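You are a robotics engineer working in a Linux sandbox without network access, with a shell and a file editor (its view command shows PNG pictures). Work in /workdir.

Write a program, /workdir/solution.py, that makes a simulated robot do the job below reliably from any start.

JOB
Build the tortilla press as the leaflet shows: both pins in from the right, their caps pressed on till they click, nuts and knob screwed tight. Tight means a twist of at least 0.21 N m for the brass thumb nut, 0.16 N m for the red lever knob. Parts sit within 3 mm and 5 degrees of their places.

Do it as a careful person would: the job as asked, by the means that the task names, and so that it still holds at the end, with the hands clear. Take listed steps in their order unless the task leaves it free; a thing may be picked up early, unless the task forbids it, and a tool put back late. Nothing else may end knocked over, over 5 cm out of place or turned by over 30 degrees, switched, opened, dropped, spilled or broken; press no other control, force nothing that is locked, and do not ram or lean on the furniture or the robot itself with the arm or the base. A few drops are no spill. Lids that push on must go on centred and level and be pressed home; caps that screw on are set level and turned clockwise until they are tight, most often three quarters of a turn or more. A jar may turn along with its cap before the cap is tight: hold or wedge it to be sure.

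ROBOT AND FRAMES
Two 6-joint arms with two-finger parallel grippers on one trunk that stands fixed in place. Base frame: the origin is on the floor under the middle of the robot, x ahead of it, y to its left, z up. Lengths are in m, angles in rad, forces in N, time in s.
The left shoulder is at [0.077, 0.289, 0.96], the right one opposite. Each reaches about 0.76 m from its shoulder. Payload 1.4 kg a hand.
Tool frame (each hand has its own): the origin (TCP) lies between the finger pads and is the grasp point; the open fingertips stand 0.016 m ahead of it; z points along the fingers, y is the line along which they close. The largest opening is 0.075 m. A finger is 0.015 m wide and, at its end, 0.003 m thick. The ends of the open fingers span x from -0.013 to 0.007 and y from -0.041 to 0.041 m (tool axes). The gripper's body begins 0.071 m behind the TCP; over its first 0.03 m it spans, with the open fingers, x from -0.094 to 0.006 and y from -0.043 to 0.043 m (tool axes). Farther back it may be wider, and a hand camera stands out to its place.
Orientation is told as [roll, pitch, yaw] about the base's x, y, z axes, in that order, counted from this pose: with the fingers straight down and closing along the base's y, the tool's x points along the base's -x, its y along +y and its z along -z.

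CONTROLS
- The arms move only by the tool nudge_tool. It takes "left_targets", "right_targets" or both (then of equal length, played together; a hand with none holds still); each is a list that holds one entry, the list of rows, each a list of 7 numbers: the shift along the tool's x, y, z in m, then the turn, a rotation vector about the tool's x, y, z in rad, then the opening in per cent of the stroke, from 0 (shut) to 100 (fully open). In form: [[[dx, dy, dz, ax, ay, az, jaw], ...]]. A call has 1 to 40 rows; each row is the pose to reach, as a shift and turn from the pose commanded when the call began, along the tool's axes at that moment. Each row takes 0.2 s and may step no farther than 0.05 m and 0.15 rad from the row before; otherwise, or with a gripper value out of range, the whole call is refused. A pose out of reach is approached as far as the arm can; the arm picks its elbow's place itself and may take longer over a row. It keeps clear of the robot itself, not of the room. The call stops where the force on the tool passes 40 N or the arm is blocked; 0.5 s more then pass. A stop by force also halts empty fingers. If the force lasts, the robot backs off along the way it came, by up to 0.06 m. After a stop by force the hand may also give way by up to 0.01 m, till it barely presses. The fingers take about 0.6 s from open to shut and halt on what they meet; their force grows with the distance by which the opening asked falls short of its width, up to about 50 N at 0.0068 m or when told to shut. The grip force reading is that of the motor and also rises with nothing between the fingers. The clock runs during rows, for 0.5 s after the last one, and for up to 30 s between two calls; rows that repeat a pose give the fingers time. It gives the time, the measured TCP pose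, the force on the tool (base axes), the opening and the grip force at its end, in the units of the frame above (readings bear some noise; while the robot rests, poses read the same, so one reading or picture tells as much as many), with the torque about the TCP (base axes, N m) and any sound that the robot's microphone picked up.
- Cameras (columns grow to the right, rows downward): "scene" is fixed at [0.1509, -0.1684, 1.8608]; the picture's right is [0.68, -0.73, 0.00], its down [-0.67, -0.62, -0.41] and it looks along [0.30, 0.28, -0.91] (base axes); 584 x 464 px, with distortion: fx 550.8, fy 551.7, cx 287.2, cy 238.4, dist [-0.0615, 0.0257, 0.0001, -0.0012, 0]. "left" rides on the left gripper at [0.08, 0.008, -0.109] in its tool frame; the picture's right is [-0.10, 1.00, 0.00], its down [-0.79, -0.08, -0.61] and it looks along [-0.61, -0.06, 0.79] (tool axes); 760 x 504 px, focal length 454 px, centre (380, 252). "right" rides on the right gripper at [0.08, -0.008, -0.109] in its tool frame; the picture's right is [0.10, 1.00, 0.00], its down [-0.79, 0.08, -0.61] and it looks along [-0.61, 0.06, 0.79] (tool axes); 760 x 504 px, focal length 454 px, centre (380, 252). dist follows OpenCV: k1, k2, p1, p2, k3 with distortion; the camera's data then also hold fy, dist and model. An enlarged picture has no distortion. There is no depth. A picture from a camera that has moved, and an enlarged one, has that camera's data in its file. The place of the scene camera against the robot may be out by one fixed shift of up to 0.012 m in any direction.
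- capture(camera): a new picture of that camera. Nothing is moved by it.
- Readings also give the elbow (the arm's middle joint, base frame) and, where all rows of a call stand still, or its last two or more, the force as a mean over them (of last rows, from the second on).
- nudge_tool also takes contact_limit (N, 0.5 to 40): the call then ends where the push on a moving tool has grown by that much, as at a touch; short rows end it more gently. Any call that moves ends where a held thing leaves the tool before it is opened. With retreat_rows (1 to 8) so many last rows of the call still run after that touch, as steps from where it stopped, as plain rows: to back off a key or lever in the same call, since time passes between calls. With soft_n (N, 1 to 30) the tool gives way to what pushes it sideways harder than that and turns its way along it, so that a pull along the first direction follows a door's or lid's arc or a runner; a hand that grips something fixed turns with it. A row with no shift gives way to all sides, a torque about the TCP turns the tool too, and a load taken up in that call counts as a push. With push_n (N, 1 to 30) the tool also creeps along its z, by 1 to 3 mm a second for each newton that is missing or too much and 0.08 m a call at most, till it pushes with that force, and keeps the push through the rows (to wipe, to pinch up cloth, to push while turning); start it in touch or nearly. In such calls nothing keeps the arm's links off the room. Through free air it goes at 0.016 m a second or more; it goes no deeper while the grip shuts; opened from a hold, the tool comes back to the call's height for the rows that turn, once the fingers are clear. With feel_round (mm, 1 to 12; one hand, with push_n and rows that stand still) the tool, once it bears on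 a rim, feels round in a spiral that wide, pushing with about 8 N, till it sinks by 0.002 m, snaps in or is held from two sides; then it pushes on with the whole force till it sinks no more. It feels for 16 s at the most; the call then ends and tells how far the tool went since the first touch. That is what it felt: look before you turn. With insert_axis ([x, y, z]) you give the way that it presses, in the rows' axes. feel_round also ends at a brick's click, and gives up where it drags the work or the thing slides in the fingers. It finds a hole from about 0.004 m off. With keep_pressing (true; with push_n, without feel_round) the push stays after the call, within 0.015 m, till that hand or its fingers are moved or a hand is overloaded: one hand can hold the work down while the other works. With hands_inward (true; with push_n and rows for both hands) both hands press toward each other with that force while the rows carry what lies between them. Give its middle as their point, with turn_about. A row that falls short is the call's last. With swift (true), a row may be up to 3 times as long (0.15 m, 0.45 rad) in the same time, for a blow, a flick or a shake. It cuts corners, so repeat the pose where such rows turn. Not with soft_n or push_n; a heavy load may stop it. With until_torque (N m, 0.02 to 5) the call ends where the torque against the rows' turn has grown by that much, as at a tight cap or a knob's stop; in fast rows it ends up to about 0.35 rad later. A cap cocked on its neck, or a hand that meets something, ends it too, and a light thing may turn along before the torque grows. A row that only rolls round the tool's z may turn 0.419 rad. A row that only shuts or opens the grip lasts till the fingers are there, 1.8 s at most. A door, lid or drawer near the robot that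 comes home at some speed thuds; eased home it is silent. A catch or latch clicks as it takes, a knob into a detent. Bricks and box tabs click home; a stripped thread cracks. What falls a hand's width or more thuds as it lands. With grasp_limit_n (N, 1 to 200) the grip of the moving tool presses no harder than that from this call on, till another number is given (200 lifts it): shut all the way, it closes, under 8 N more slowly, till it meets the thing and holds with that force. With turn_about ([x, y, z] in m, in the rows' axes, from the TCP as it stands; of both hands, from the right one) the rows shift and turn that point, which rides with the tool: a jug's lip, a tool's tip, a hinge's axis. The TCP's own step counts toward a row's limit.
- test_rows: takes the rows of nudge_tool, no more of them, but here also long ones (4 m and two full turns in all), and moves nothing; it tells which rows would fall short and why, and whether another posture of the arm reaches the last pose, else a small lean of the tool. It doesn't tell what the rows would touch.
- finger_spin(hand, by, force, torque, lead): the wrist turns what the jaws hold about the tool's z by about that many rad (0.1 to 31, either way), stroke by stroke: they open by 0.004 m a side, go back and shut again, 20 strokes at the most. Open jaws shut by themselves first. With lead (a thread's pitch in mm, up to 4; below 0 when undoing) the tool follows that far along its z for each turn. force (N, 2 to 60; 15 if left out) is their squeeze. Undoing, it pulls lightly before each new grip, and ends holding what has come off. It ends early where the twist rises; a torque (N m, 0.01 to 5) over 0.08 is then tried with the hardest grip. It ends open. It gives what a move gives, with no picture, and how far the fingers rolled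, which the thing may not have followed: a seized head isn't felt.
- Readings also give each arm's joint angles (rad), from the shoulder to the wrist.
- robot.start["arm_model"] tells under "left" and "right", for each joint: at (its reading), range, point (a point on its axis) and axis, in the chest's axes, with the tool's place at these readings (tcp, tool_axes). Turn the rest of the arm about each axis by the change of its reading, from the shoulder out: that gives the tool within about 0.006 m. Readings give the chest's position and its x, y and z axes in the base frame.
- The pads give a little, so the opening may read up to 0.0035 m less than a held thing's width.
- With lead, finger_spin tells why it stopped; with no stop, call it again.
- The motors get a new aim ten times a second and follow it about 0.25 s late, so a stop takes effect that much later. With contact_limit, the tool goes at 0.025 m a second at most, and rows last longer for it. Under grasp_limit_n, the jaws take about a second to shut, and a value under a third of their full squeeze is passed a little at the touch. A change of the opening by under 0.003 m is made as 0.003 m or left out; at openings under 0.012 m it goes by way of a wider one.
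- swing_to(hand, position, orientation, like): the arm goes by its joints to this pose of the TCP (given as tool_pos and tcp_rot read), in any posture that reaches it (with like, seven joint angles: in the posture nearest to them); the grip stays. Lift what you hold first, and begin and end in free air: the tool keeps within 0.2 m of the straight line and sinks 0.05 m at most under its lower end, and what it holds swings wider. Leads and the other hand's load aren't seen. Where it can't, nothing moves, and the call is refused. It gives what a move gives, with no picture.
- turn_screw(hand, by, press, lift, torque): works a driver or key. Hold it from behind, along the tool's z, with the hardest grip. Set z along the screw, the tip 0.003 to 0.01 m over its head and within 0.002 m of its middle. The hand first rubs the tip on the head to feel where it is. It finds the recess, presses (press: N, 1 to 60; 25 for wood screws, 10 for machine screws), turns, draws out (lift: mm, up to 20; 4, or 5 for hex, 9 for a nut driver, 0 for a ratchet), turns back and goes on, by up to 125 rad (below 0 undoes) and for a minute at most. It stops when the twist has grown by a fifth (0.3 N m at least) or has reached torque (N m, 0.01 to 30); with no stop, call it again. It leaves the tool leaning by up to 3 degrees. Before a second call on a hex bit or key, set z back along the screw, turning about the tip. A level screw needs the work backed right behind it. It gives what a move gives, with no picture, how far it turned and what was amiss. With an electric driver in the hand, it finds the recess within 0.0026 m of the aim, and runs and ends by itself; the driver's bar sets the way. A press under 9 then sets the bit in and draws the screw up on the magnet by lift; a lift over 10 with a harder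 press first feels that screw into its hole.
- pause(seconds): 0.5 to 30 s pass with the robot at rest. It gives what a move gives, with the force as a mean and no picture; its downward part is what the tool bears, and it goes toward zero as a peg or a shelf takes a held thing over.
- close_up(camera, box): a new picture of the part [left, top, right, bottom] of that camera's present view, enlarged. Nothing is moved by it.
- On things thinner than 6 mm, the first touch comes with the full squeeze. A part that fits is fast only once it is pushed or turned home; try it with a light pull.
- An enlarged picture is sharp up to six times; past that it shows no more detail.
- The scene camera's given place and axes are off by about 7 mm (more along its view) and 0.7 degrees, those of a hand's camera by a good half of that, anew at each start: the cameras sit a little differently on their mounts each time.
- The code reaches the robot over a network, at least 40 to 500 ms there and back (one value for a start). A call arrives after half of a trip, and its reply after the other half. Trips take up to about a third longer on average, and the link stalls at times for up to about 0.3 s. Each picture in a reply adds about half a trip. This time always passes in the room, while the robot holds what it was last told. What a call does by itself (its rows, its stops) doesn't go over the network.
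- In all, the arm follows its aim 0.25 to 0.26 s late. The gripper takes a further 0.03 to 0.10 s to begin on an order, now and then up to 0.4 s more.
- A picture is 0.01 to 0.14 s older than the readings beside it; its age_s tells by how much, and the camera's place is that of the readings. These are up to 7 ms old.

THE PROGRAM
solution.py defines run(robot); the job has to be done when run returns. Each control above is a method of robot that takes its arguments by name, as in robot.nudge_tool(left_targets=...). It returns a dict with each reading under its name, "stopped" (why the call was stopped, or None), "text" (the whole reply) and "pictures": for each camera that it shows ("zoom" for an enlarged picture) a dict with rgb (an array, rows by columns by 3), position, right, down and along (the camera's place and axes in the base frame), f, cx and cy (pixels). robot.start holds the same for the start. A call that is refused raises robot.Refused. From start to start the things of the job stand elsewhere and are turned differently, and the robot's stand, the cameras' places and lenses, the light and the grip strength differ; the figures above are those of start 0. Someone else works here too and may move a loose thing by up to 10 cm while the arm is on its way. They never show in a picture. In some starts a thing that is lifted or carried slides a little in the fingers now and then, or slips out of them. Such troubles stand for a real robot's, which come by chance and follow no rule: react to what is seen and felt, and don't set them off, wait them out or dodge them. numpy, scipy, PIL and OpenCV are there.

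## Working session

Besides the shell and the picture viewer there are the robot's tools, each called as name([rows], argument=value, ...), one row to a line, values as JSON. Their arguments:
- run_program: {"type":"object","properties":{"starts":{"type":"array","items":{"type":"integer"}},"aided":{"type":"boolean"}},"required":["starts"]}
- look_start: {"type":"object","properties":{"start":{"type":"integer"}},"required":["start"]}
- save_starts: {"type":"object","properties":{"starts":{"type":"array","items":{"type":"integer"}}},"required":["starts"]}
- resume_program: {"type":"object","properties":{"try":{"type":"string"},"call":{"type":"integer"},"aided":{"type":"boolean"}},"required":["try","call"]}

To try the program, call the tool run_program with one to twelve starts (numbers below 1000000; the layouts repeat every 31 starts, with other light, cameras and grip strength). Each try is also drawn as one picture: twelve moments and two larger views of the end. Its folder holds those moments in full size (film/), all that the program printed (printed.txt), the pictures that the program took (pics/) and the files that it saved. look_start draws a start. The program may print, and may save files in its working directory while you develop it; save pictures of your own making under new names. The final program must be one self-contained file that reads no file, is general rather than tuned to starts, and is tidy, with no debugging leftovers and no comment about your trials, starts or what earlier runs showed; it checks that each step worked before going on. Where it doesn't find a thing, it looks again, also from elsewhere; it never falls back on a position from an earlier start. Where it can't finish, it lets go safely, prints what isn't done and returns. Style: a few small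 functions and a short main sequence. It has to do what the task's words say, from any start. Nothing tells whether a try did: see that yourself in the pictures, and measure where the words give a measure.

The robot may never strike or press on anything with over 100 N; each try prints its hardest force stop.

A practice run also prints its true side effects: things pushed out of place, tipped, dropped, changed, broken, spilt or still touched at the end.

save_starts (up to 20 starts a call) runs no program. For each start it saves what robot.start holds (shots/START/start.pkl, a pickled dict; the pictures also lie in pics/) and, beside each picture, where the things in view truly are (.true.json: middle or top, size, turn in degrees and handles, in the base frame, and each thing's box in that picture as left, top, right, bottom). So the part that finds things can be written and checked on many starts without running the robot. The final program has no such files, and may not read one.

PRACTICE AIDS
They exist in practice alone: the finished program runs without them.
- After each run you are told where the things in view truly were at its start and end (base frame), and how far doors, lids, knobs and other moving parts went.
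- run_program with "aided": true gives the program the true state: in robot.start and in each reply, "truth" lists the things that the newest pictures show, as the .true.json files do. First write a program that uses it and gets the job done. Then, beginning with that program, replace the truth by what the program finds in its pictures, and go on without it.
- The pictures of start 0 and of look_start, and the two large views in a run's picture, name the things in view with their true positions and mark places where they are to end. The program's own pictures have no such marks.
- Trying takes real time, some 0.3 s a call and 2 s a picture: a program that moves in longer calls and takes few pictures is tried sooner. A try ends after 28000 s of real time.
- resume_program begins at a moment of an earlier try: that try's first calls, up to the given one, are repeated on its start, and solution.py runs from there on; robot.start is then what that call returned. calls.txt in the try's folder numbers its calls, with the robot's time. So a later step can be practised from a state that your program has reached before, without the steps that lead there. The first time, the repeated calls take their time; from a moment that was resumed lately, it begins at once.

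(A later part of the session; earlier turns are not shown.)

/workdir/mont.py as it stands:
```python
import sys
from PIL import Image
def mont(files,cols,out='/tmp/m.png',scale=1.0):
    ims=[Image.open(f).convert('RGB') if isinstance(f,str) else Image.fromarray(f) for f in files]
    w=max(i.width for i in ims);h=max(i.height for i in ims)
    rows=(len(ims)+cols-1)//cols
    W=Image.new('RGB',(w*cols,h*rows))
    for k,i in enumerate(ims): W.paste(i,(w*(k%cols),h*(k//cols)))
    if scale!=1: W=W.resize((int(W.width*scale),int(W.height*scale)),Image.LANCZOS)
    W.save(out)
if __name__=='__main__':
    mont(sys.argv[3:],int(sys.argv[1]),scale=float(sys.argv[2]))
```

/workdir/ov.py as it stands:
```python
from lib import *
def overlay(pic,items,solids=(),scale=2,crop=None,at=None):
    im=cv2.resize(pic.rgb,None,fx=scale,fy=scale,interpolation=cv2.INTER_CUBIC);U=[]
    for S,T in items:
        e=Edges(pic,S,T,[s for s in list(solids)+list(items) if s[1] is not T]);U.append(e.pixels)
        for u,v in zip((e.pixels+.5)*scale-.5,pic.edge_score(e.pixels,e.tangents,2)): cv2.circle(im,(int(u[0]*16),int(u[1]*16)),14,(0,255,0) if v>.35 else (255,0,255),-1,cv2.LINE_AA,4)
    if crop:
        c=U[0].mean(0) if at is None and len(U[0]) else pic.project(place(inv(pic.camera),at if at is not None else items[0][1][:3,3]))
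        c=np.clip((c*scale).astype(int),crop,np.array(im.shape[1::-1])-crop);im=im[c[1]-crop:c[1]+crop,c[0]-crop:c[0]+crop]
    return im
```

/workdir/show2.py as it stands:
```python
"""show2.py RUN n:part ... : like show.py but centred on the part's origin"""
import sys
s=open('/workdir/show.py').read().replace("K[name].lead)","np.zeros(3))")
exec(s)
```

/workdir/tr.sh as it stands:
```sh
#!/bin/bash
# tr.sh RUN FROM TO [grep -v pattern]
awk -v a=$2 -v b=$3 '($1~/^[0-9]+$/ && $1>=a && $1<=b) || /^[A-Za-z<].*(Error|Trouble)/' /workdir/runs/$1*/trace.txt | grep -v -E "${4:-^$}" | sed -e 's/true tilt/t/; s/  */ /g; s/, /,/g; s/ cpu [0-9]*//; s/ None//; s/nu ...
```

```bash
cd /workdir && W=130 ./tr.sh 034_start30 1160 1700 'see . (base|plate|block|fork|lever|long pin|first cap|first nut|second nut|short pin) |NOT . (base|plate|block|fork|lever|long pin|first cap|first nut|second nut|short pin) |park|nudge|\. |recheck False|> recheck|> way_round|settled|> inspect|> locate|plan_fetch' | head -150
```

```text
1160 3229.9 see r second cap n41 sh0.65 m0.51 [9.6 1.1 4.6] [ 0.5 -6.6 -0.0] 
1160 3229.9 < inspect True
1160 3229.9 > make_room second cap [,,]
1160 3229.9 > fetch knob
1163 3271.1 < recheck True
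1163 3271.1 see r knob n73 sh0.75 m0.66 [ 0.1 -0.0 -0.1] [-0.1 -0.1 0.0] 
1165 3280.9 see r knob n100 sh0.76 m0.73 [-0.6 -0.4 -0.5] [ 0.0 -1.3 0.0] 
1165 3280.9 < inspect True
1165 3280.9 > pick_up knob station(left)
1165 3280.9 > take_hold left knob
1169 3300.6 see l knob n58 sh0.73 m0.67 [ 0.6 -0.8 1.1] [-0.1 0.1 -0.0] 
1171 3302.6 see l knob n43 sh0.75 m0.67 [0.6 2.8 0.0] [ 0.2 -0.0 0.0] 
1176 3310.4 < fetch station(left)
1176 3310.4 > put_down station(left)
1176 3310.4 > carry station(left)
1177 3310.4 see l knob n30 sh0.79 m0.68 [1.0 0.1 0.0] [-0.0 -0.8 -0.0] 
1179 3324.0 < carry
1180 3324.0 see l knob n31 sh0.78 m0.60 [-0.2 -0.1 0.0] [-0.2 0.3 0.0] 
1184 3330.4 > let_go left
1187 3335.1 < make_room
1190 3346.9 NOT r second cap n109 sh0.05 m0.00 [0.2 0.8 0.2] [ 0.3 -0.1 -0.0] 
1192 3354.2 NOT r second cap n63 sh0.08 m0.00 [0.1 0.1 0.2] [ 0.1 -0.1 0.0] 
1194 3362.1 NOT r second cap n108 sh0.14 m0.01 [ 0.4 -0.1 -1.1] [ 0.5 -0.4 -0.0] 
1196 3370.7 NOT r second cap n61 sh0.08 m0.01 [-0.0 0.2 -0.0] [0.1 0.0 0.0] 
1198 3379.8 NOT r second cap n109 sh0.11 m0.02 [ 0.9 -1.2 -2.6] [-0.4 0.6 -0.0] 
1198 3379.8 < inspect False
1198 3379.8 > hunt second cap
1201 3391.2 > search [] [second cap]
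1201 3391.2 < search True
1203 3398.7 see r second cap n109 sh0.77 m0.67 [-7.8 3.6 4.3] [ 0.3 1.7 -0.0] 
1204 3398.7 < way_round 1.207
1204 3398.7 see r second cap n109 sh0.80 m0.68 [-2.2 0.7 -0.6] [0.1 0.3 0.0] 
1206 3407.8 see r second cap n63 sh0.70 m0.67 [-1.5 0.1 -0.9] [-0.0 0.2 0.0] 
1207 3407.8 < way_round 0.4376
1207 3407.8 see r second cap n63 sh0.79 m0.66 [-0.1 -0.2 -0.0] [-0.0 0.1 -0.0] 
1207 3407.8 < inspect True
1207 3407.8 < locate
1207 3407.8 > make_room second cap [,,]
1207 3407.8 < make_room [[[station(right),station(right)],],[[station(right),station(right)],],[[station(left),station(left)],]]
1207 3407.8 > pick_up second cap station(right)
1207 3407.8 > take_hold right second cap
1209 3443.2 see r second cap n63 sh0.79 m0.68 [ 0.0 0.7 -1.0] [ 0.1 0.2 -0.0] 
1214 3448.9 see r second cap n63 sh0.79 m0.68 [0.1 0.1 0.1] [-0.0 -0.0 -0.0] 
1219 3456.8 > put_down station(right)
1219 3456.8 > carry station(right)
1220 3456.8 see r second cap n32 sh0.80 m0.74 [ 1.6 -0.1 0.8] [-0.0 -0.6 -0.0] 
1221 3463.5 < carry
1222 3463.5 see r second cap n31 sh0.80 m0.83 [ 1.0 -0.0 -0.6] [-0.1 -0.6 0.0] 
1224 3467.2 > let_go right
1229 3477.8 < recheck True
1229 3477.8 see r second cap n63 sh0.68 m0.72 [ 3.7 -1.1 -0.3] [-1.4 -2.6 -0.0] 
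1230 3477.8 < way_round 0.4752
1230 3477.8 see r second cap n63 sh0.63 m0.56 [ 2.7 -0.8 -1.4] [-0.5 -2.1 -0.0] 
1232 3486.8 < recheck True
1232 3486.8 see r second cap n57 sh0.71 m0.61 [-3.1 0.4 -3.8] [-1.2 -1.6 0.0] 
1233 3486.8 < way_round 0.5731
1233 3486.8 see r second cap n57 sh0.69 m0.46 [ 0.5 -0.3 0.7] [0.2 0.4 0.0] 
1235 3497.6 < recheck True
1235 3497.6 see r second cap n48 sh0.76 m0.84 [0.4 0.1 1.2] [ 0.6 -1.4 0.0] 
1236 3497.6 < way_round 1.531
1236 3497.6 see r second cap n49 sh0.74 m0.78 [-0.6 -0.4 -2.1] [-1.1 2.5 -0.0] 
1238 3509.2 < recheck True
1238 3509.2 see r second cap n56 sh0.70 m0.61 [-2.2 -0.5 -0.8] [-1.6 5.3 -0.0] 
1239 3509.2 < way_round 2.14
1239 3509.2 see r second cap n57 sh0.67 m0.56 [0.4 0.0 0.3] [ 0.5 -0.1 0.0] 
1241 3519.5 < recheck True
1241 3519.5 see r second cap n48 sh0.79 m0.84 [ 0.5 -0.0 6.6] [-2.1 1.4 -0.0] 
1242 3519.5 < way_round 0.6946
1242 3519.5 see r second cap n47 sh0.76 m0.78 [-0.6 -0.7 0.3] [-1.3 2.0 0.0] 
1244 3530.0 < recheck True
1244 3530.0 see r second cap n57 sh0.70 m0.65 [ 4.1 0.7 -1.3] [ 1.6 -8.9 0.0] 
1245 3530.0 < way_round 0.6548
1245 3530.0 see r second cap n57 sh0.67 m0.58 [-0.6 -0.2 1.2] [ 0.5 -2.2 -0.0] 
1247 3540.0 < recheck True
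1247 3540.0 see r second cap n56 sh0.79 m0.83 [-0.4 -0.2 0.4] [-1.4 -2.7 -0.0] 
1248 3540.0 < way_round 1.375
1248 3540.0 see r second cap n57 sh0.76 m0.78 [-0.1 -0.0 -0.7] [0.1 0.1 0.0] 
1250 3551.5 < recheck True
1250 3551.5 see r second cap n63 sh0.77 m0.57 [0.1 0.7 0.9] [-3.1 1.0 0.0] 
1251 3551.5 < way_round 0
1251 3551.5 see r second cap n63 sh0.72 m0.56 [0.3 0.2 0.6] [-2.7 0.3 0.0] 
1253 3563.2 < recheck True
1253 3563.2 see r second cap n43 sh0.77 m0.80 [0.2 0.3 0.6] [ 1.1 -0.6 0.0] 
1254 3563.2 < way_round 0.8318
1254 3563.2 see r second cap n47 sh0.70 m0.66 [0.6 0.2 3.4] [ 0.0 -1.9 -0.0] 
1254 3563.2 < inspect False
1254 3563.2 > hunt second cap
1256 3569.8 > search [] [second cap]
1256 3569.8 < search True
1258 3577.1 < recheck True
1258 3577.1 see r second cap n46 sh0.76 m0.80 [-0.1 -0.2 1.2] [-0.3 0.8 -0.0] 
1259 3577.1 < way_round 0.5269
1259 3577.1 see r second cap n42 sh0.73 m0.77 [-0.4 0.1 -1.1] [0.7 1.0 0.0] 
1261 3588.6 see r second cap n59 sh0.72 m0.59 [-0.0 0.0 4.8] [ 0.6 4.3 -0.0] 
1262 3588.6 < way_round 0.6377
1262 3588.6 see r second cap n59 sh0.73 m0.43 [-0.7 -0.2 -0.1] [-0.3 1.0 0.0] 
1262 3588.6 < inspect True
1262 3588.6 < locate
1262 3588.6 > make_room second cap [,,]
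1262 3588.6 < make_room [[[station(left),station(left)],]]
1262 3588.6 > pick_up second cap station(left)
1262 3588.6 > take_hold left second cap
1266 3611.3 see l second cap n101 sh0.64 m0.41 [ 0.6 -3.5 2.8] [-1.2 0.0 -0.0] 
1271 3617.3 see l second cap n101 sh0.63 m0.39 [-0.3 -0.0 1.1] [-0.5 0.2 -0.0] 
1278 3627.6 < fetch station(left)
1278 3627.6 > carry station(left)
1279 3627.6 NOT l second cap n72 sh0.52 m0.26 [-2.1 -0.4 2.5] [ 0.8 -1.3 -0.0] 
1281 3642.1 < carry
1281 3642.1 > align left seat of second cap 2
1282 3642.1 see l second cap n88 sh0.53 m0.37 [-10.8 -2.8 -1.6] [-1.3 4.1 0.0] 
1282 3642.1 > watch left seat of second cap
1285 3654.0 see r second cap n90 sh0.59 m0.58 [3.9 1.2 4.5] [-3.1 14.1 0.0] 
1285 3654.0 < watch offset [-3.4 -0.5 35.9] turn [-4.3 17.2 -0.3]
1286 3656.9 > watch left seat of second cap
1288 3662.7 see r second cap n65 sh0.53 m0.40 [-0.0 -0.3 0.2] [-0.2 -0.2 -0.0] 
1288 3662.7 < watch offset [-0.2 0.1 19.2] turn [ 0.3 -0.0 -0.1]
1289 3664.9 > watch left seat of second cap
1291 3672.8 see r second cap n89 sh0.56 m0.45 [0.0 0.0 0.2] [0.1 0.1 0.0] 
1291 3672.8 < watch offset [ 0.3 0.3 18.9] turn [ 0.3 -0.1 -0.1]
1292 3674.8 < align offset [ 0.3 0.4 18.9] turn [ 0.3 -0.1 -0.0]
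1292 3674.8 > regrasp seat of short pin [right]
1292 3674.8 > take_hold right short pin
1300 3692.2 < regrasp right offset [ 0.7 -0.4 0.2] turn [-0.2 -0.3 -0.0]
1300 3692.2 > snap left seat of second cap
1300 3692.2 > peck left seat of second cap
1300 3692.2 > align left seat of second cap 2
1301 3692.2 see l second cap n78 sh0.57 m0.47 [ 0.0 0.2 -0.1] [ 0.1 0.3 -0.0] 
1301 3692.2 > watch left seat of second cap
1301 3692.2 < watch [] offset [ 0.6 0.7 13.9] turn [0.4 0.3 0.0]
1303 3695.4 > watch left seat of second cap
1303 3695.4 < watch [] offset [ 0.8 0.5 14.1] turn [ 0.2 -0.1 -0.1]
1305 3697.9 < align offset [-0.0 0.2 14.1] turn [ 0.2 -0.0 -0.1]
1307 3700.3 > drive left seat of second cap
1325 3722.0 < drive False offset [ 0.6 0.6 11.3] turn [ 0.1 -1.4 0.7]
1326 3722.0 see l second cap n76 sh0.59 m0.48 [0.2 0.1 0.3] [-0.2 1.0 0.0] 
1327 3723.9 > align left seat of second cap 1
1328 3723.9 see l second cap n77 sh0.59 m0.47 [-0.0 0.0 0.0] [-0.2 0.8 -0.0] 
1328 3723.9 > watch left seat of second cap
1328 3723.9 < watch [] offset [ 1.2 0.2 14.3] turn [-0.1 0.5 -0.1]
1330 3727.1 > watch left seat of second cap
1330 3727.1 < watch [] offset [-0.4 0.4 14.5] turn [ 0.3 -0.0 -0.0]
1331 3728.3 > watch left seat of second cap
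1331 3728.3 < watch [] offset [-0.4 0.4 14.5] turn [ 0.3 -0.0 -0.0]
1332 3729.5 < align offset [-0.4 0.3 14.5] turn [ 0.3 -0.0 -0.0]
1334 3732.0 > drive left seat of second cap
1352 3753.7 < drive False offset [3.2 2.5 9.4] turn [ 0.3 -2.2 0.9]
1353 3753.7 see l second cap n58 sh0.60 m0.52 [0.4 0.2 0.2] [ 0.3 -0.6 -0.0] 
1354 3755.8 > align left seat of second cap 1
1355 3755.8 see l second cap n77 sh0.61 m0.50 [-0.3 -0.1 -0.2] [-0.2 0.7 -0.0] 
1355 3755.8 > watch left seat of second cap
```

```bash
cd /workdir && cat show.py; python show2.py 034_start30 1118:second_cap 1140:second_cap 1160:second_cap 1207:second_cap 1222:second_cap 1229:second_cap 1236:second_cap 1245:second_cap 1262:second_cap 1271:second_cap 1285:second_cap 1291:second_cap
```

```text
"""show.py RUN n[:crop] ... : overlays of tracked parts on the pictures of these calls -> /tmp/m.png"""
from ov import *
from mont import mont
import sys,pickle
run=glob.glob('/workdir/runs/'+sys.argv[1]+'*')[0];looks=pickle.load(open(run+'/looks.pkl','rb'));K=dict(PARTS);ims=[]
for a in sys.argv[2:]:
    n,_,name=a.partition(':');raw=n.endswith('r');n=int(n.rstrip('r'));L=[l for l in looks if l['n']==n];l=L[-1]
    pic=Picture(dict(rgb=cv2.imread(f'{run}/p{n}.jpg')[...,::-1].copy(),f=l['f'],cx=l['c'][0],cy=l['c'][1]),l['camera'])
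    names=list(dict.fromkeys(x['name'] for x in L[::-1]));items=[] if raw else [(K[m].shape,l['all'][m]) for m in names]
    name=name.replace('_',' ')
    at=place(l['all'][name],K[name].lead) if name else None
    im=overlay(pic,items,hand_solids(l['tool'],l['width'])[1:],2 if name else 1,250 if name else None,at)
    im=np.ascontiguousarray(im);cv2.putText(im,str(n),(5,20),0,.7,(255,255,0),2);ims.append(im)
mont(ims,min(len(ims),3 if ims[0].shape[1]<600 else 2))
```

View /tmp/m.png

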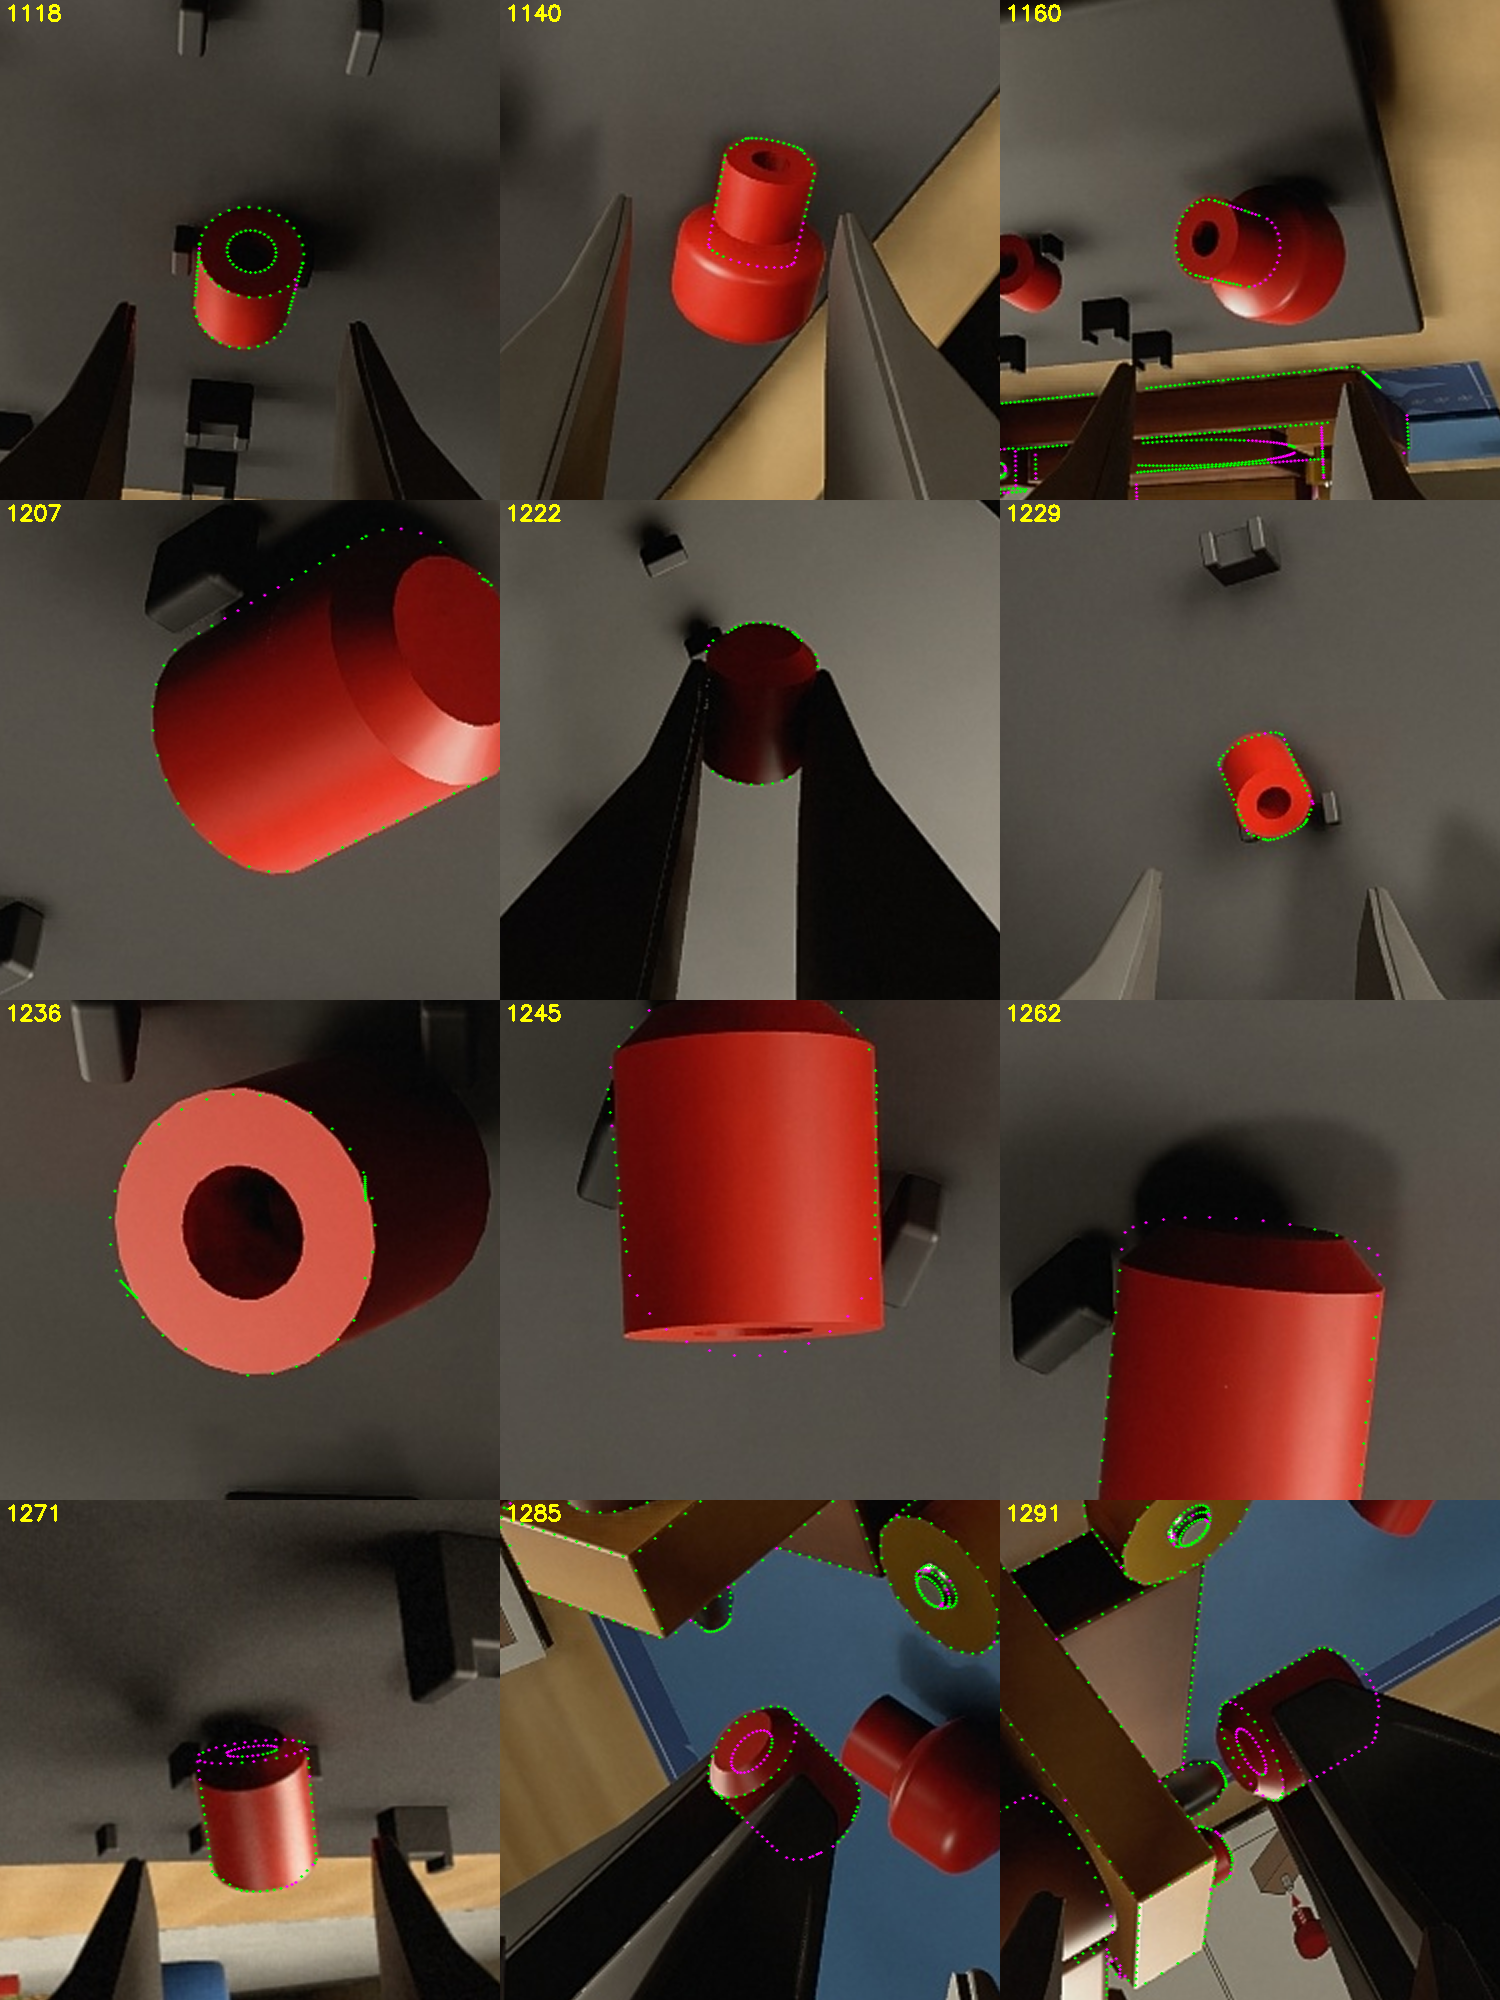

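```bash
cd /workdir && W=130 ./tr.sh 034_start94 95 215 'see . (base|plate|block|fork|lever|first cap|first nut|second nut|short pin) |NOT . (base|plate|block|fork|lever|first cap|first nut|second nut|short pin) |park|nudge|\. |recheck False|> recheck|> way_round|settled|> inspect|> locate|plan_fetch' | head -120
```

```text
 97 210.6 < place_part offset [-0.4 0.4 -1.1] turn [-0.2 0.9 0.0]
 97 210.6 > verify seat of plate
 102 230.5 < inspect True
 102 230.5 < verify offset [ 0.7 -0.5 -0.3] turn [-0.1 0.2 0.0]
 102 230.5 < do_step offset [ 0.7 -0.5 -0.3] turn [-0.1 0.2 0.0]
 102 230.5 == checkpoint do_step
 102 230.5 > do_step seat of long pin
 102 230.5 > fit_pin seat of long pin
 102 230.5 > place_part seat of long pin [left]
 102 230.5 > fetch long pin
 105 244.1 < way_round 2.642
 105 244.1 see r long pin n322 sh0.75 m0.56 [3.0 0.6 3.6] [0.0 1.5 0.0] 
 107 251.1 < way_round 1.347
 107 251.1 see r long pin n345 sh0.74 m0.62 [-7.9 0.2 1.9] [ 0.6 -1.2 0.0] 
 107 251.1 < inspect True
 107 251.1 > make_room long pin [,,,]
 107 251.1 < make_room [[[station(right),station(right)],],[[station(left),station(left)],]]
 107 251.1 > pick_up long pin station(right)
 107 251.1 > take_hold right long pin
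 109 262.4 see r long pin n246 sh0.68 m0.61 [-1.2 0.6 -2.0] [0.3 0.6 0.0] 
 111 264.1 see r long pin n253 sh0.65 m0.67 [-0.5 1.5 -1.4] [-0.0 0.3 0.0] 
 118 273.4 > put_down station(right)
 118 273.4 > carry station(right)
 119 273.4 see r long pin n94 sh0.70 m0.53 [ 1.0 -1.4 0.6] [1.4 2.2 0.0] 
 120 280.3 < carry
 121 280.3 see r long pin n99 sh0.67 m0.55 [-8.5 0.1 -0.0] [ 0.3 -5.7 0.0] 
 126 287.0 > let_go right
 133 308.2 NOT l long pin n323 sh0.35 m0.04 [-1.4 1.1 2.1] [ 0.5 -3.0 -0.0] 
 135 315.2 NOT l long pin n289 sh0.49 m0.11 [-14.1 4.0 -2.3] [ -2.2 -10.1 0.0] 
 137 323.7 NOT l long pin n300 sh0.39 m0.18 [-12.2 -19.0 3.0] [10.7 -8.6 -0.0] 
 139 332.3 NOT l long pin n318 sh0.45 m0.13 [-4.4 8.5 1.3] [-5.0 -2.4 0.0] 
 141 340.8 NOT l long pin n327 sh0.33 m0.11 [ 3.0 -16.6 -4.6] [ 9.1 6.6 -0.0] 
 141 340.8 < inspect False
 141 340.8 > hunt long pin
 143 345.2 > search [] [long pin]
 143 345.2 < search True
 147 364.6 < way_round 1.506
 147 364.6 see r long pin n236 sh0.62 m0.35 [-2.8 4.9 -2.5] [4.6 7.0 0.0] 
 149 370.4 < recheck True
 149 370.4 < way_round 1.099
 149 370.4 see r long pin n351 sh0.72 m0.47 [-0.4 -0.1 3.5] [4.8 6.6 0.0] 
 151 378.2 < way_round -0.1084
 151 378.2 NOT r long pin n311 sh0.34 m0.11 [ 1.9 -0.2 15.4] [-0.5 -0.1 0.0] 
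 153 387.0 < way_round -0.8827
 153 387.0 NOT r long pin n347 sh0.33 m0.01 [-0.8 2.9 -4.0] [-0.6 -0.1 -0.0] 
 155 396.2 < way_round -0.1944
 155 396.2 NOT r long pin n313 sh0.41 m0.11 [1.8 7.5 3.4] [-5.6 5.8 0.0] 
 155 396.2 < inspect False
 155 396.2 > hunt long pin
 158 409.8 > search [] [long pin]
 158 409.8 < search True
 160 413.7 < recheck True
 160 413.7 < way_round 1.227
 160 413.7 see l long pin n338 sh0.63 m0.39 [ 0.9 -0.2 2.7] [ 0.4 -5.2 0.0] 
 162 421.2 < recheck True
 162 421.2 < way_round 2.012
 162 421.2 see l long pin n342 sh0.62 m0.54 [ 9.5 -2.8 -16.9] [1.2 3.9 0.0] 
 164 430.2 < recheck True
 164 430.2 < way_round -0.2993
 164 430.2 see l long pin n320 sh0.72 m0.40 [-11.4 -2.3 0.9] [ 2.1 -5.8 -0.0] 
 166 439.8 < recheck True
 166 439.8 < way_round 0.737
 166 439.8 see l long pin n347 sh0.68 m0.42 [-2.0 0.1 -4.2] [-0.0 0.3 -0.0] 
 168 449.1 < way_round 0.313
 168 449.1 NOT l long pin n293 sh0.26 m0.04 [0.4 0.8 1.8] [-0.1 -0.2 0.0] 
 170 458.5 < way_round 0.957
 170 458.5 NOT l long pin n346 sh0.48 m0.17 [ 3.7 2.3 15.2] [-0.5 -1.4 0.0] 
 170 458.5 < inspect False
 170 458.5 > hunt long pin
 172 466.7 > search [] [long pin]
 172 466.7 < search True
 175 479.2 < way_round 0.04864
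 175 479.2 NOT r long pin n273 sh0.51 m0.26 [ 3.5 -32.4 2.9] [ 1.0 -7.3 0.0] 
 177 483.9 < way_round 1.661
 177 483.9 see r long pin n335 sh0.47 m0.35 [-1.0 -6.7 -4.7] [ 1.8 -4.0 -0.0] 
 179 493.1 < way_round 0.8478
 179 493.1 NOT r long pin n323 sh0.47 m0.10 [5.0 0.8 5.2] [-0.3 -2.9 0.0] 
 181 500.7 < way_round -1.672
 181 500.7 NOT r long pin n337 sh0.27 m0.04 [0.9 1.5 2.3] [-0.2 -1.6 0.0] 
 183 507.9 < way_round -2.033
 183 507.9 NOT r long pin n326 sh0.57 m0.28 [-10.3 -6.2 4.7] [-3.5 -5.9 0.0] 
 183 507.9 < inspect False
 183 507.9 > hunt long pin
 186 519.1 > search [] [long pin]
 186 519.1 < search True
 188 523.8 < way_round 0.2019
 188 523.8 see r long pin n240 sh0.67 m0.43 [-13.3 -8.8 22.2] [ 1.9 -4.2 -0.0] 
 190 532.4 < way_round -0.2903
 190 532.4 NOT r long pin n344 sh0.62 m0.31 [ 0.3 -4.0 9.7] [-8.1 7.8 -0.0] 
 192 542.2 < way_round -0.7529
 192 542.2 NOT r long pin n326 sh0.34 m0.21 [-16.1 0.1 3.2] [-3.6 -6.7 -0.0] 
 194 551.0 < way_round -0.6592
 194 551.0 NOT r long pin n326 sh0.56 m0.33 [11.3 5.9 -0.2] [6.4 5.9 0.0] 
 196 561.5 < way_round -0.9819
 196 561.5 NOT r long pin n266 sh0.47 m0.22 [11.1 -0.3 -4.7] [ 9.2 6.9 -0.0] 
 196 561.5 < inspect False
 196 561.5 < locate TROUBLE the long pin could not be made out
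 196 561.5 < fetch TROUBLE the long pin could not be made out
 196 561.5 < place_part TROUBLE the long pin could not be made out
 196 561.5 < fit_pin TROUBLE the long pin could not be made out
 196 561.5 PRINT long pin: the long pin could not be made out 
 196 561.5 == checkpoint trouble
 196 561.5 > free_hands seat of long pin
 201 581.8 < inspect True
 201 581.8 > hunt long pin
 204 594.5 > search [] [long pin]
 204 594.5 < search False
 206 598.4 > search [] [long pin]
 206 598.4 < search False
 208 603.8 > search_press [] long pin
 208 603.8 < search_press True
 208 603.8 < hunt
 210 610.4 < way_round 7.158
 210 610.4 see r long pin n307 sh0.73 m0.56 [-13.9 -5.3 -5.7] [ 0.8 -2.0 -0.0] 
 212 617.4 < way_round 2.01
 212 617.4 see r long pin n280 sh0.73 m0.49 [-2.7 -1.7 -4.2] [-1.9 4.7 -0.0] 
 212 617.4 < inspect True
 212 617.4 < locate
 212 617.4 > fit_pin seat of long pin
 212 617.4 > place_part seat of long pin [left]
```

```bash
cd /workdir && W=130 ./tr.sh 034_start30 55 110 'see . (block|fork|lever|first cap|first nut|second nut|short pin) |park|nudge|\. |recheck False|> recheck|> way_round|settled|> inspect|> locate|plan_fetch' | head -60; echo; W=130 ./tr.sh 034_start47 75 135 'see . (block|fork|lever|first cap|first nut|second nut|short pin) |park|nudge|\. |recheck False|> recheck|> way_round|settled|> inspect|> locate|plan_fetch' | head -60
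```

```text
 62 155.1 < drive True offset [-0.2 0.2 -0.2] turn [0.3 0.2 0.1]
 63 155.1 see l base n40 sh0.79 m0.72 [-0.1 0.6 -0.5] [ 0.2 0.0 -0.1] 
 63 155.1 see l plate n339 sh0.72 m0.64 [ 0.6 0.1 -0.2] [ 0.1 -0.0 0.1] 
 63 155.1 < peck offset [ 0.2 -0.0 0.3] turn [0.3 0.2 0.2]
 63 155.1 > let_go left base
 66 160.4 < place_part offset [-0.9 0.2 -0.1] turn [0.2 0.3 0.2]
 66 160.4 > verify seat of plate
 69 172.3 see l base n384 sh0.75 m0.61 [ 1.7 -0.1 0.5] [-0.1 -0.2 -0.0] 
 69 172.3 see l plate n625 sh0.77 m0.65 [-1.5 -0.1 -1.2] [-0.4 0.3 -0.0] 
 71 181.0 see l base n545 sh0.74 m0.57 [0.6 0.2 0.9] [-0.1 -0.1 0.1] 
 71 181.0 see l plate n643 sh0.76 m0.54 [0.4 0.3 0.3] [-0.1 -0.5 0.0] 
 71 181.0 < inspect True
 71 181.0 < verify TROUBLE the plate is not home
 71 181.0 PRINT plate: the plate is not home 
 71 181.0 == checkpoint trouble
 71 181.0 > free_hands seat of plate
 71 181.0 < free_hands offset [-2.3 0.1 -0.5] turn [-0.2 0.3 0.2]
 73 186.4 see l base n558 sh0.75 m0.62 [ 0.6 -2.2 0.7] [-0.6 -0.3 0.0] 
 75 194.6 see l base n653 sh0.75 m0.60 [1.5 1.3 0.3] [0.3 0.1 0.0] 
 75 194.6 < inspect True
 77 199.1 see l base n494 sh0.77 m0.64 [1.1 1.6 0.5] [ 0.2 -0.2 -0.0] 
 77 199.1 see l plate n715 sh0.77 m0.62 [ 0.1 -0.0 -0.7] [ 0.2 -0.1 0.0] 
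 79 207.2 see l base n570 sh0.73 m0.59 [-1.1 -0.3 0.1] [ 0.2 0.1 -0.1] 
 79 207.2 see l plate n724 sh0.74 m0.58 [ 0.1 -0.1 0.3] [ 0.0 -0.1 -0.0] 
 79 207.2 < inspect True
 79 207.2 > place_part seat of plate
 79 207.2 > fetch plate
 81 214.3 see l base n449 sh0.74 m0.64 [ 0.2 -0.4 -1.4] [-0.0 -0.0 -0.2] 
 81 214.3 see l plate n729 sh0.76 m0.64 [ 0.6 -0.1 -1.4] [ 0.1 0.1 -0.1] 
 83 220.8 see l base n378 sh0.72 m0.61 [-0.2 -0.1 0.3] [ 0.1 0.1 -0.2] 
 83 220.8 see l plate n660 sh0.74 m0.59 [-0.0 -0.1 0.1] [-0.0 -0.0 0.1] 
 83 220.8 < inspect True
 83 220.8 > make_room plate [,,]
 83 220.8 < make_room [[[station(left),station(left)],]]
 83 220.8 > pick_up plate station(left)
 83 220.8 > take_hold left plate
 85 225.4 see l base n30 sh0.79 m0.74 [0.4 0.8 0.3] [ 0.1 -0.1 0.1] 
 85 225.4 see l plate n410 sh0.71 m0.67 [ 0.6 0.0 -0.1] [ 0.1 -0.0 0.0] 
 88 228.6 see l plate n396 sh0.73 m0.67 [ 0.2 -0.0 -0.9] [ 0.1 0.0 -0.0] 
 92 235.7 < fetch station(left)
 92 235.7 > carry station(left)
 93 235.7 see l plate n337 sh0.73 m0.64 [ 0.4 -0.0 -0.6] [0.2 0.2 0.1] 
 94 238.2 < carry
 94 238.2 > peck left seat of plate
 94 238.2 > align left seat of plate 2
 95 238.2 see l plate n337 sh0.72 m0.64 [ 0.0 -0.0 -0.0] [-0.0 0.0 -0.0] 
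 95 238.2 > watch left seat of plate
 97 248.0 see r base n57 sh0.76 m0.66 [ 0.5 1.0 -0.4] [ 0.2 0.0 -0.1] 
 97 248.0 see r plate n220 sh0.75 m0.56 [-0.3 -0.7 -0.3] [ 0.1 -0.3 0.0] 
 97 248.0 < watch [base,plate] offset [-1.1 -1.3 41.3] turn [-0.1 0.4 -0.1]
 99 251.1 > watch left seat of plate
 101 256.0 see r base n48 sh0.75 m0.62 [ 0.1 -1.1 -0.8] [-0.1 0.1 -0.1] 
 101 256.0 see r plate n218 sh0.76 m0.57 [-0.4 -0.3 0.9] [-0.0 -0.3 0.0] 
 101 256.0 < watch [base,plate] offset [-0.6 0.3 29.1] turn [-0.2 0.2 0.0]
 105 261.5 < align offset [ 0.5 0.3 29.4] turn [-0.3 0.1 -0.0]
 107 263.9 > drive left seat of plate

 77 170.5 < align offset [ 0.7 -0.4 30.4] turn [ 0.3 -0.1 -0.1]
 81 174.5 > drive left seat of plate
 90 183.2 < drive True offset [-1.2 0.2 0.1] turn [ 0.2 0.1 -0.2]
 91 183.2 see l base n31 sh0.79 m0.72 [-0.0 -0.6 0.1] [-0.1 -0.0 -0.1] 
 91 183.2 see l plate n337 sh0.69 m0.62 [-0.1 0.0 -0.1] [ 0.0 -0.0 0.0] 
 91 183.2 < peck offset [-1.2 0.9 -0.1] turn [ 0.3 0.1 -0.1]
 91 183.2 > let_go left base
 94 187.4 < place_part offset [-2.1 -0.5 0.7] turn [ 0.2 0.1 -0.1]
 94 187.4 > verify seat of plate
 97 198.4 see l base n606 sh0.76 m0.65 [-0.1 -2.4 0.5] [-0.3 -0.1 0.2] 
 97 198.4 see l plate n721 sh0.73 m0.59 [-0.6 1.3 -0.9] [-0.0 0.3 0.0] 
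 99 206.1 see l base n346 sh0.70 m0.62 [-0.5 0.4 0.6] [-0.0 0.0 -0.2] 
 99 206.1 see l plate n623 sh0.74 m0.56 [ 0.5 -0.1 -0.1] [-0.1 -0.1 0.2] 
 99 206.1 < inspect True
 99 206.1 < verify TROUBLE the plate is not home
 99 206.1 PRINT plate: the plate is not home 
 99 206.1 == checkpoint trouble
 99 206.1 > free_hands seat of plate
 99 206.1 < free_hands offset [-2.4 0.9 -0.5] turn [0.2 0.2 0.1]
 101 214.8 see l base n651 sh0.76 m0.60 [ 0.4 -1.0 0.2] [-0.2 -0.1 0.1] 
 103 222.5 see l base n585 sh0.74 m0.59 [0.6 0.2 0.1] [ 0.0 0.2 -0.0] 
 103 222.5 < inspect True
 105 226.1 see l base n358 sh0.76 m0.67 [ 0.3 -0.1 1.0] [ 0.0 -0.1 -0.2] 
 105 226.1 see l plate n693 sh0.75 m0.64 [-0.5 -0.1 0.2] [-0.1 -0.1 -0.1] 
 107 234.4 see l base n579 sh0.74 m0.57 [-1.0 -1.2 0.5] [-0.0 -0.1 -0.2] 
 107 234.4 see l plate n653 sh0.75 m0.59 [-0.2 -0.3 -0.1] [ 0.1 -0.1 -0.1] 
 107 234.4 < inspect True
 107 234.4 > place_part seat of plate
 107 234.4 > fetch plate
 109 240.8 see l base n417 sh0.67 m0.53 [ 0.1 -0.1 -0.1] [-0.1 -0.0 0.1] 
 109 240.8 see l plate n712 sh0.76 m0.57 [ 0.5 -0.3 -1.2] [ 0.1 0.1 -0.1] 
 111 246.9 see l base n461 sh0.69 m0.62 [0.4 0.5 0.4] [ 0.1 -0.0 -0.1] 
 111 246.9 see l plate n641 sh0.76 m0.58 [-0.2 -0.4 -0.1] [-0.1 0.1 0.0] 
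 111 246.9 < inspect True
 111 246.9 > make_room plate [,,]
 111 246.9 < make_room [[[station(left),station(left)],]]
 111 246.9 > pick_up plate station(left)
 111 246.9 > take_hold left plate
 113 251.0 see l base n61 sh0.79 m0.66 [-0.1 0.4 -0.5] [0.1 0.0 0.0] 
 113 251.0 see l plate n464 sh0.70 m0.63 [ 0.5 0.1 -0.2] [-0.1 -0.1 0.0] 
 115 252.5 see l base n47 sh0.77 m0.73 [ 0.2 0.3 -0.1] [ 0.1 -0.0 0.0] 
 115 252.5 see l plate n388 sh0.74 m0.66 [ 0.6 -0.0 -0.1] [-0.1 -0.1 0.1] 
 121 259.7 < fetch station(left)
 121 259.7 > carry station(left)
 122 259.7 see l plate n337 sh0.75 m0.65 [ 0.9 0.0 -0.2] [ 0.1 0.2 -0.1] 
 123 261.6 < carry
 123 261.6 > peck left seat of plate
 123 261.6 > align left seat of plate 2
 124 261.6 see l plate n337 sh0.75 m0.64 [ 0.2 -0.0 -0.0] [0.0 0.0 0.0] 
 124 261.6 > watch left seat of plate
 126 272.7 see r base n160 sh0.70 m0.53 [ 0.3 -1.9 -0.7] [-0.1 -0.0 -0.1] 
 126 272.7 see r plate n410 sh0.75 m0.59 [-1.3 -0.8 -0.7] [ 0.0 -0.2 -0.2] 
 126 272.7 < watch [base,plate] offset [-3.3 0.5 40.0] turn [ 0.1 0.6 -0.1]
 130 276.9 > watch left seat of plate
 133 290.0 see r base n24 sh0.72 m0.67 [ 0.3 -0.8 -1.1] [-0.1 0.1 -0.1] 
 133 290.0 see r plate n356 sh0.76 m0.58 [ 1.8 1.4 -1.0] [ 0.1 -0.2 0.2] 
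 133 290.0 < watch [base,plate] offset [ 1.2 0.5 29.4] turn [ 0.0 -0.1 0.2]
```

```bash
cd /workdir && python show.py 034_start94 107 121 133r 137 162 210; W=130 ./tr.sh 034_start94 112 131 'see . (base|plate)'
```

```text
 112 265.6 . r 2 w24.1 g0.0 F[-0.2,-0.5,0.0] T[-0.02,-0.01,0.0] 
 113 266.7 . r 2 w24.1 g0.1 F[1.7,0.7,-1.5] T[0.02,0.02,0.0] 
 114 267.7 . r 2 w24.1 g0.1 F[0.3,0.5,0.2] T[-0.03,0.0,0.02] 
 115 268.8 . r 2 w24.1 g0.1 F[1.3,0.1,-0.9] T[0.01,-0.01,0.0] 
 115 268.8 settled 1.6
 116 270.4 . r 4 w7.0 g54.2 F[1.01,-0.01,-0.13] T[-0.05,-0.01,-0.02] 
 117 271.9 . r 4 w7.0 g53.9 F[1.1,0.5,-2.3] T[-0.02,0.03,-0.01] 
 118 273.4 . r 4 w7.0 g53.4 F[0.9,-0.1,-2.1] T[0.01,0.01,0.03] 
 118 273.4 > put_down station(right)
 118 273.4 > carry station(right)
 119 273.4 see r long pin n94 sh0.70 m0.53 [ 1.0 -1.4 0.6] [1.4 2.2 0.0] 
 120 280.3 . r 26 w7.0 g54.3 F[-0.86,-1.64,-0.7] T[0.06,-0.02,0.02] 
 120 280.3 < carry
 121 280.3 see r long pin n99 sh0.67 m0.55 [-8.5 0.1 -0.0] [ 0.3 -5.7 0.0] 
 122 282.1 . r 3 w7.1 g54.1 F[0.1,1.0,2.9] T[0.06,0.14,-0.02] 
 123 283.2 . r 2 w7.1 g53.8 F[0.7,0.1,0.4] T[0.09,0.09,-0.02] 
 124 284.3 . r 2 w7.1 g53.7 F[0.5,-0.2,1.6] T[0.1,0.12,-0.03] 
 124 284.3 settled 1.0
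 125 285.8 . r 4 w7.1 g54.2 F[-2.2,-1.1,6.1] T[0.08,0.13,-0.05] 
 126 287.0 . r 3 w7.1 g54.1 F[-2.8,-0.4,8.6] T[0.06,0.11,-0.02] 
 126 287.0 > let_go right
 127 288.1 . r 2 w7.1 g54.1 F[-1.1,1.7,4.7] T[0.04,0.11,-0.03] 
 128 289.6 . r 4 w24.1 g0.2 F[0.0,0.56,0.31] T[0.01,-0.03,0.02] 
 129 291.3 . r 5 w24.1 g0.0 F[0.3,0.6,-0.8] T[0.03,0.02,-0.01] 
 129 291.3 > locate long pin
 129 291.3 > inspect long pin
 129 291.3 > park right
 130 300.1 . r 40 w24.1 g0.1 F[0.1,-0.3,-0.9] T[-0.06,-0.02,0.0] 
 131 301.8 . r 5 w24.1 g0.1 F[0.08,0.05,0.02] T[-0.01,-0.03,-0.01] 
```

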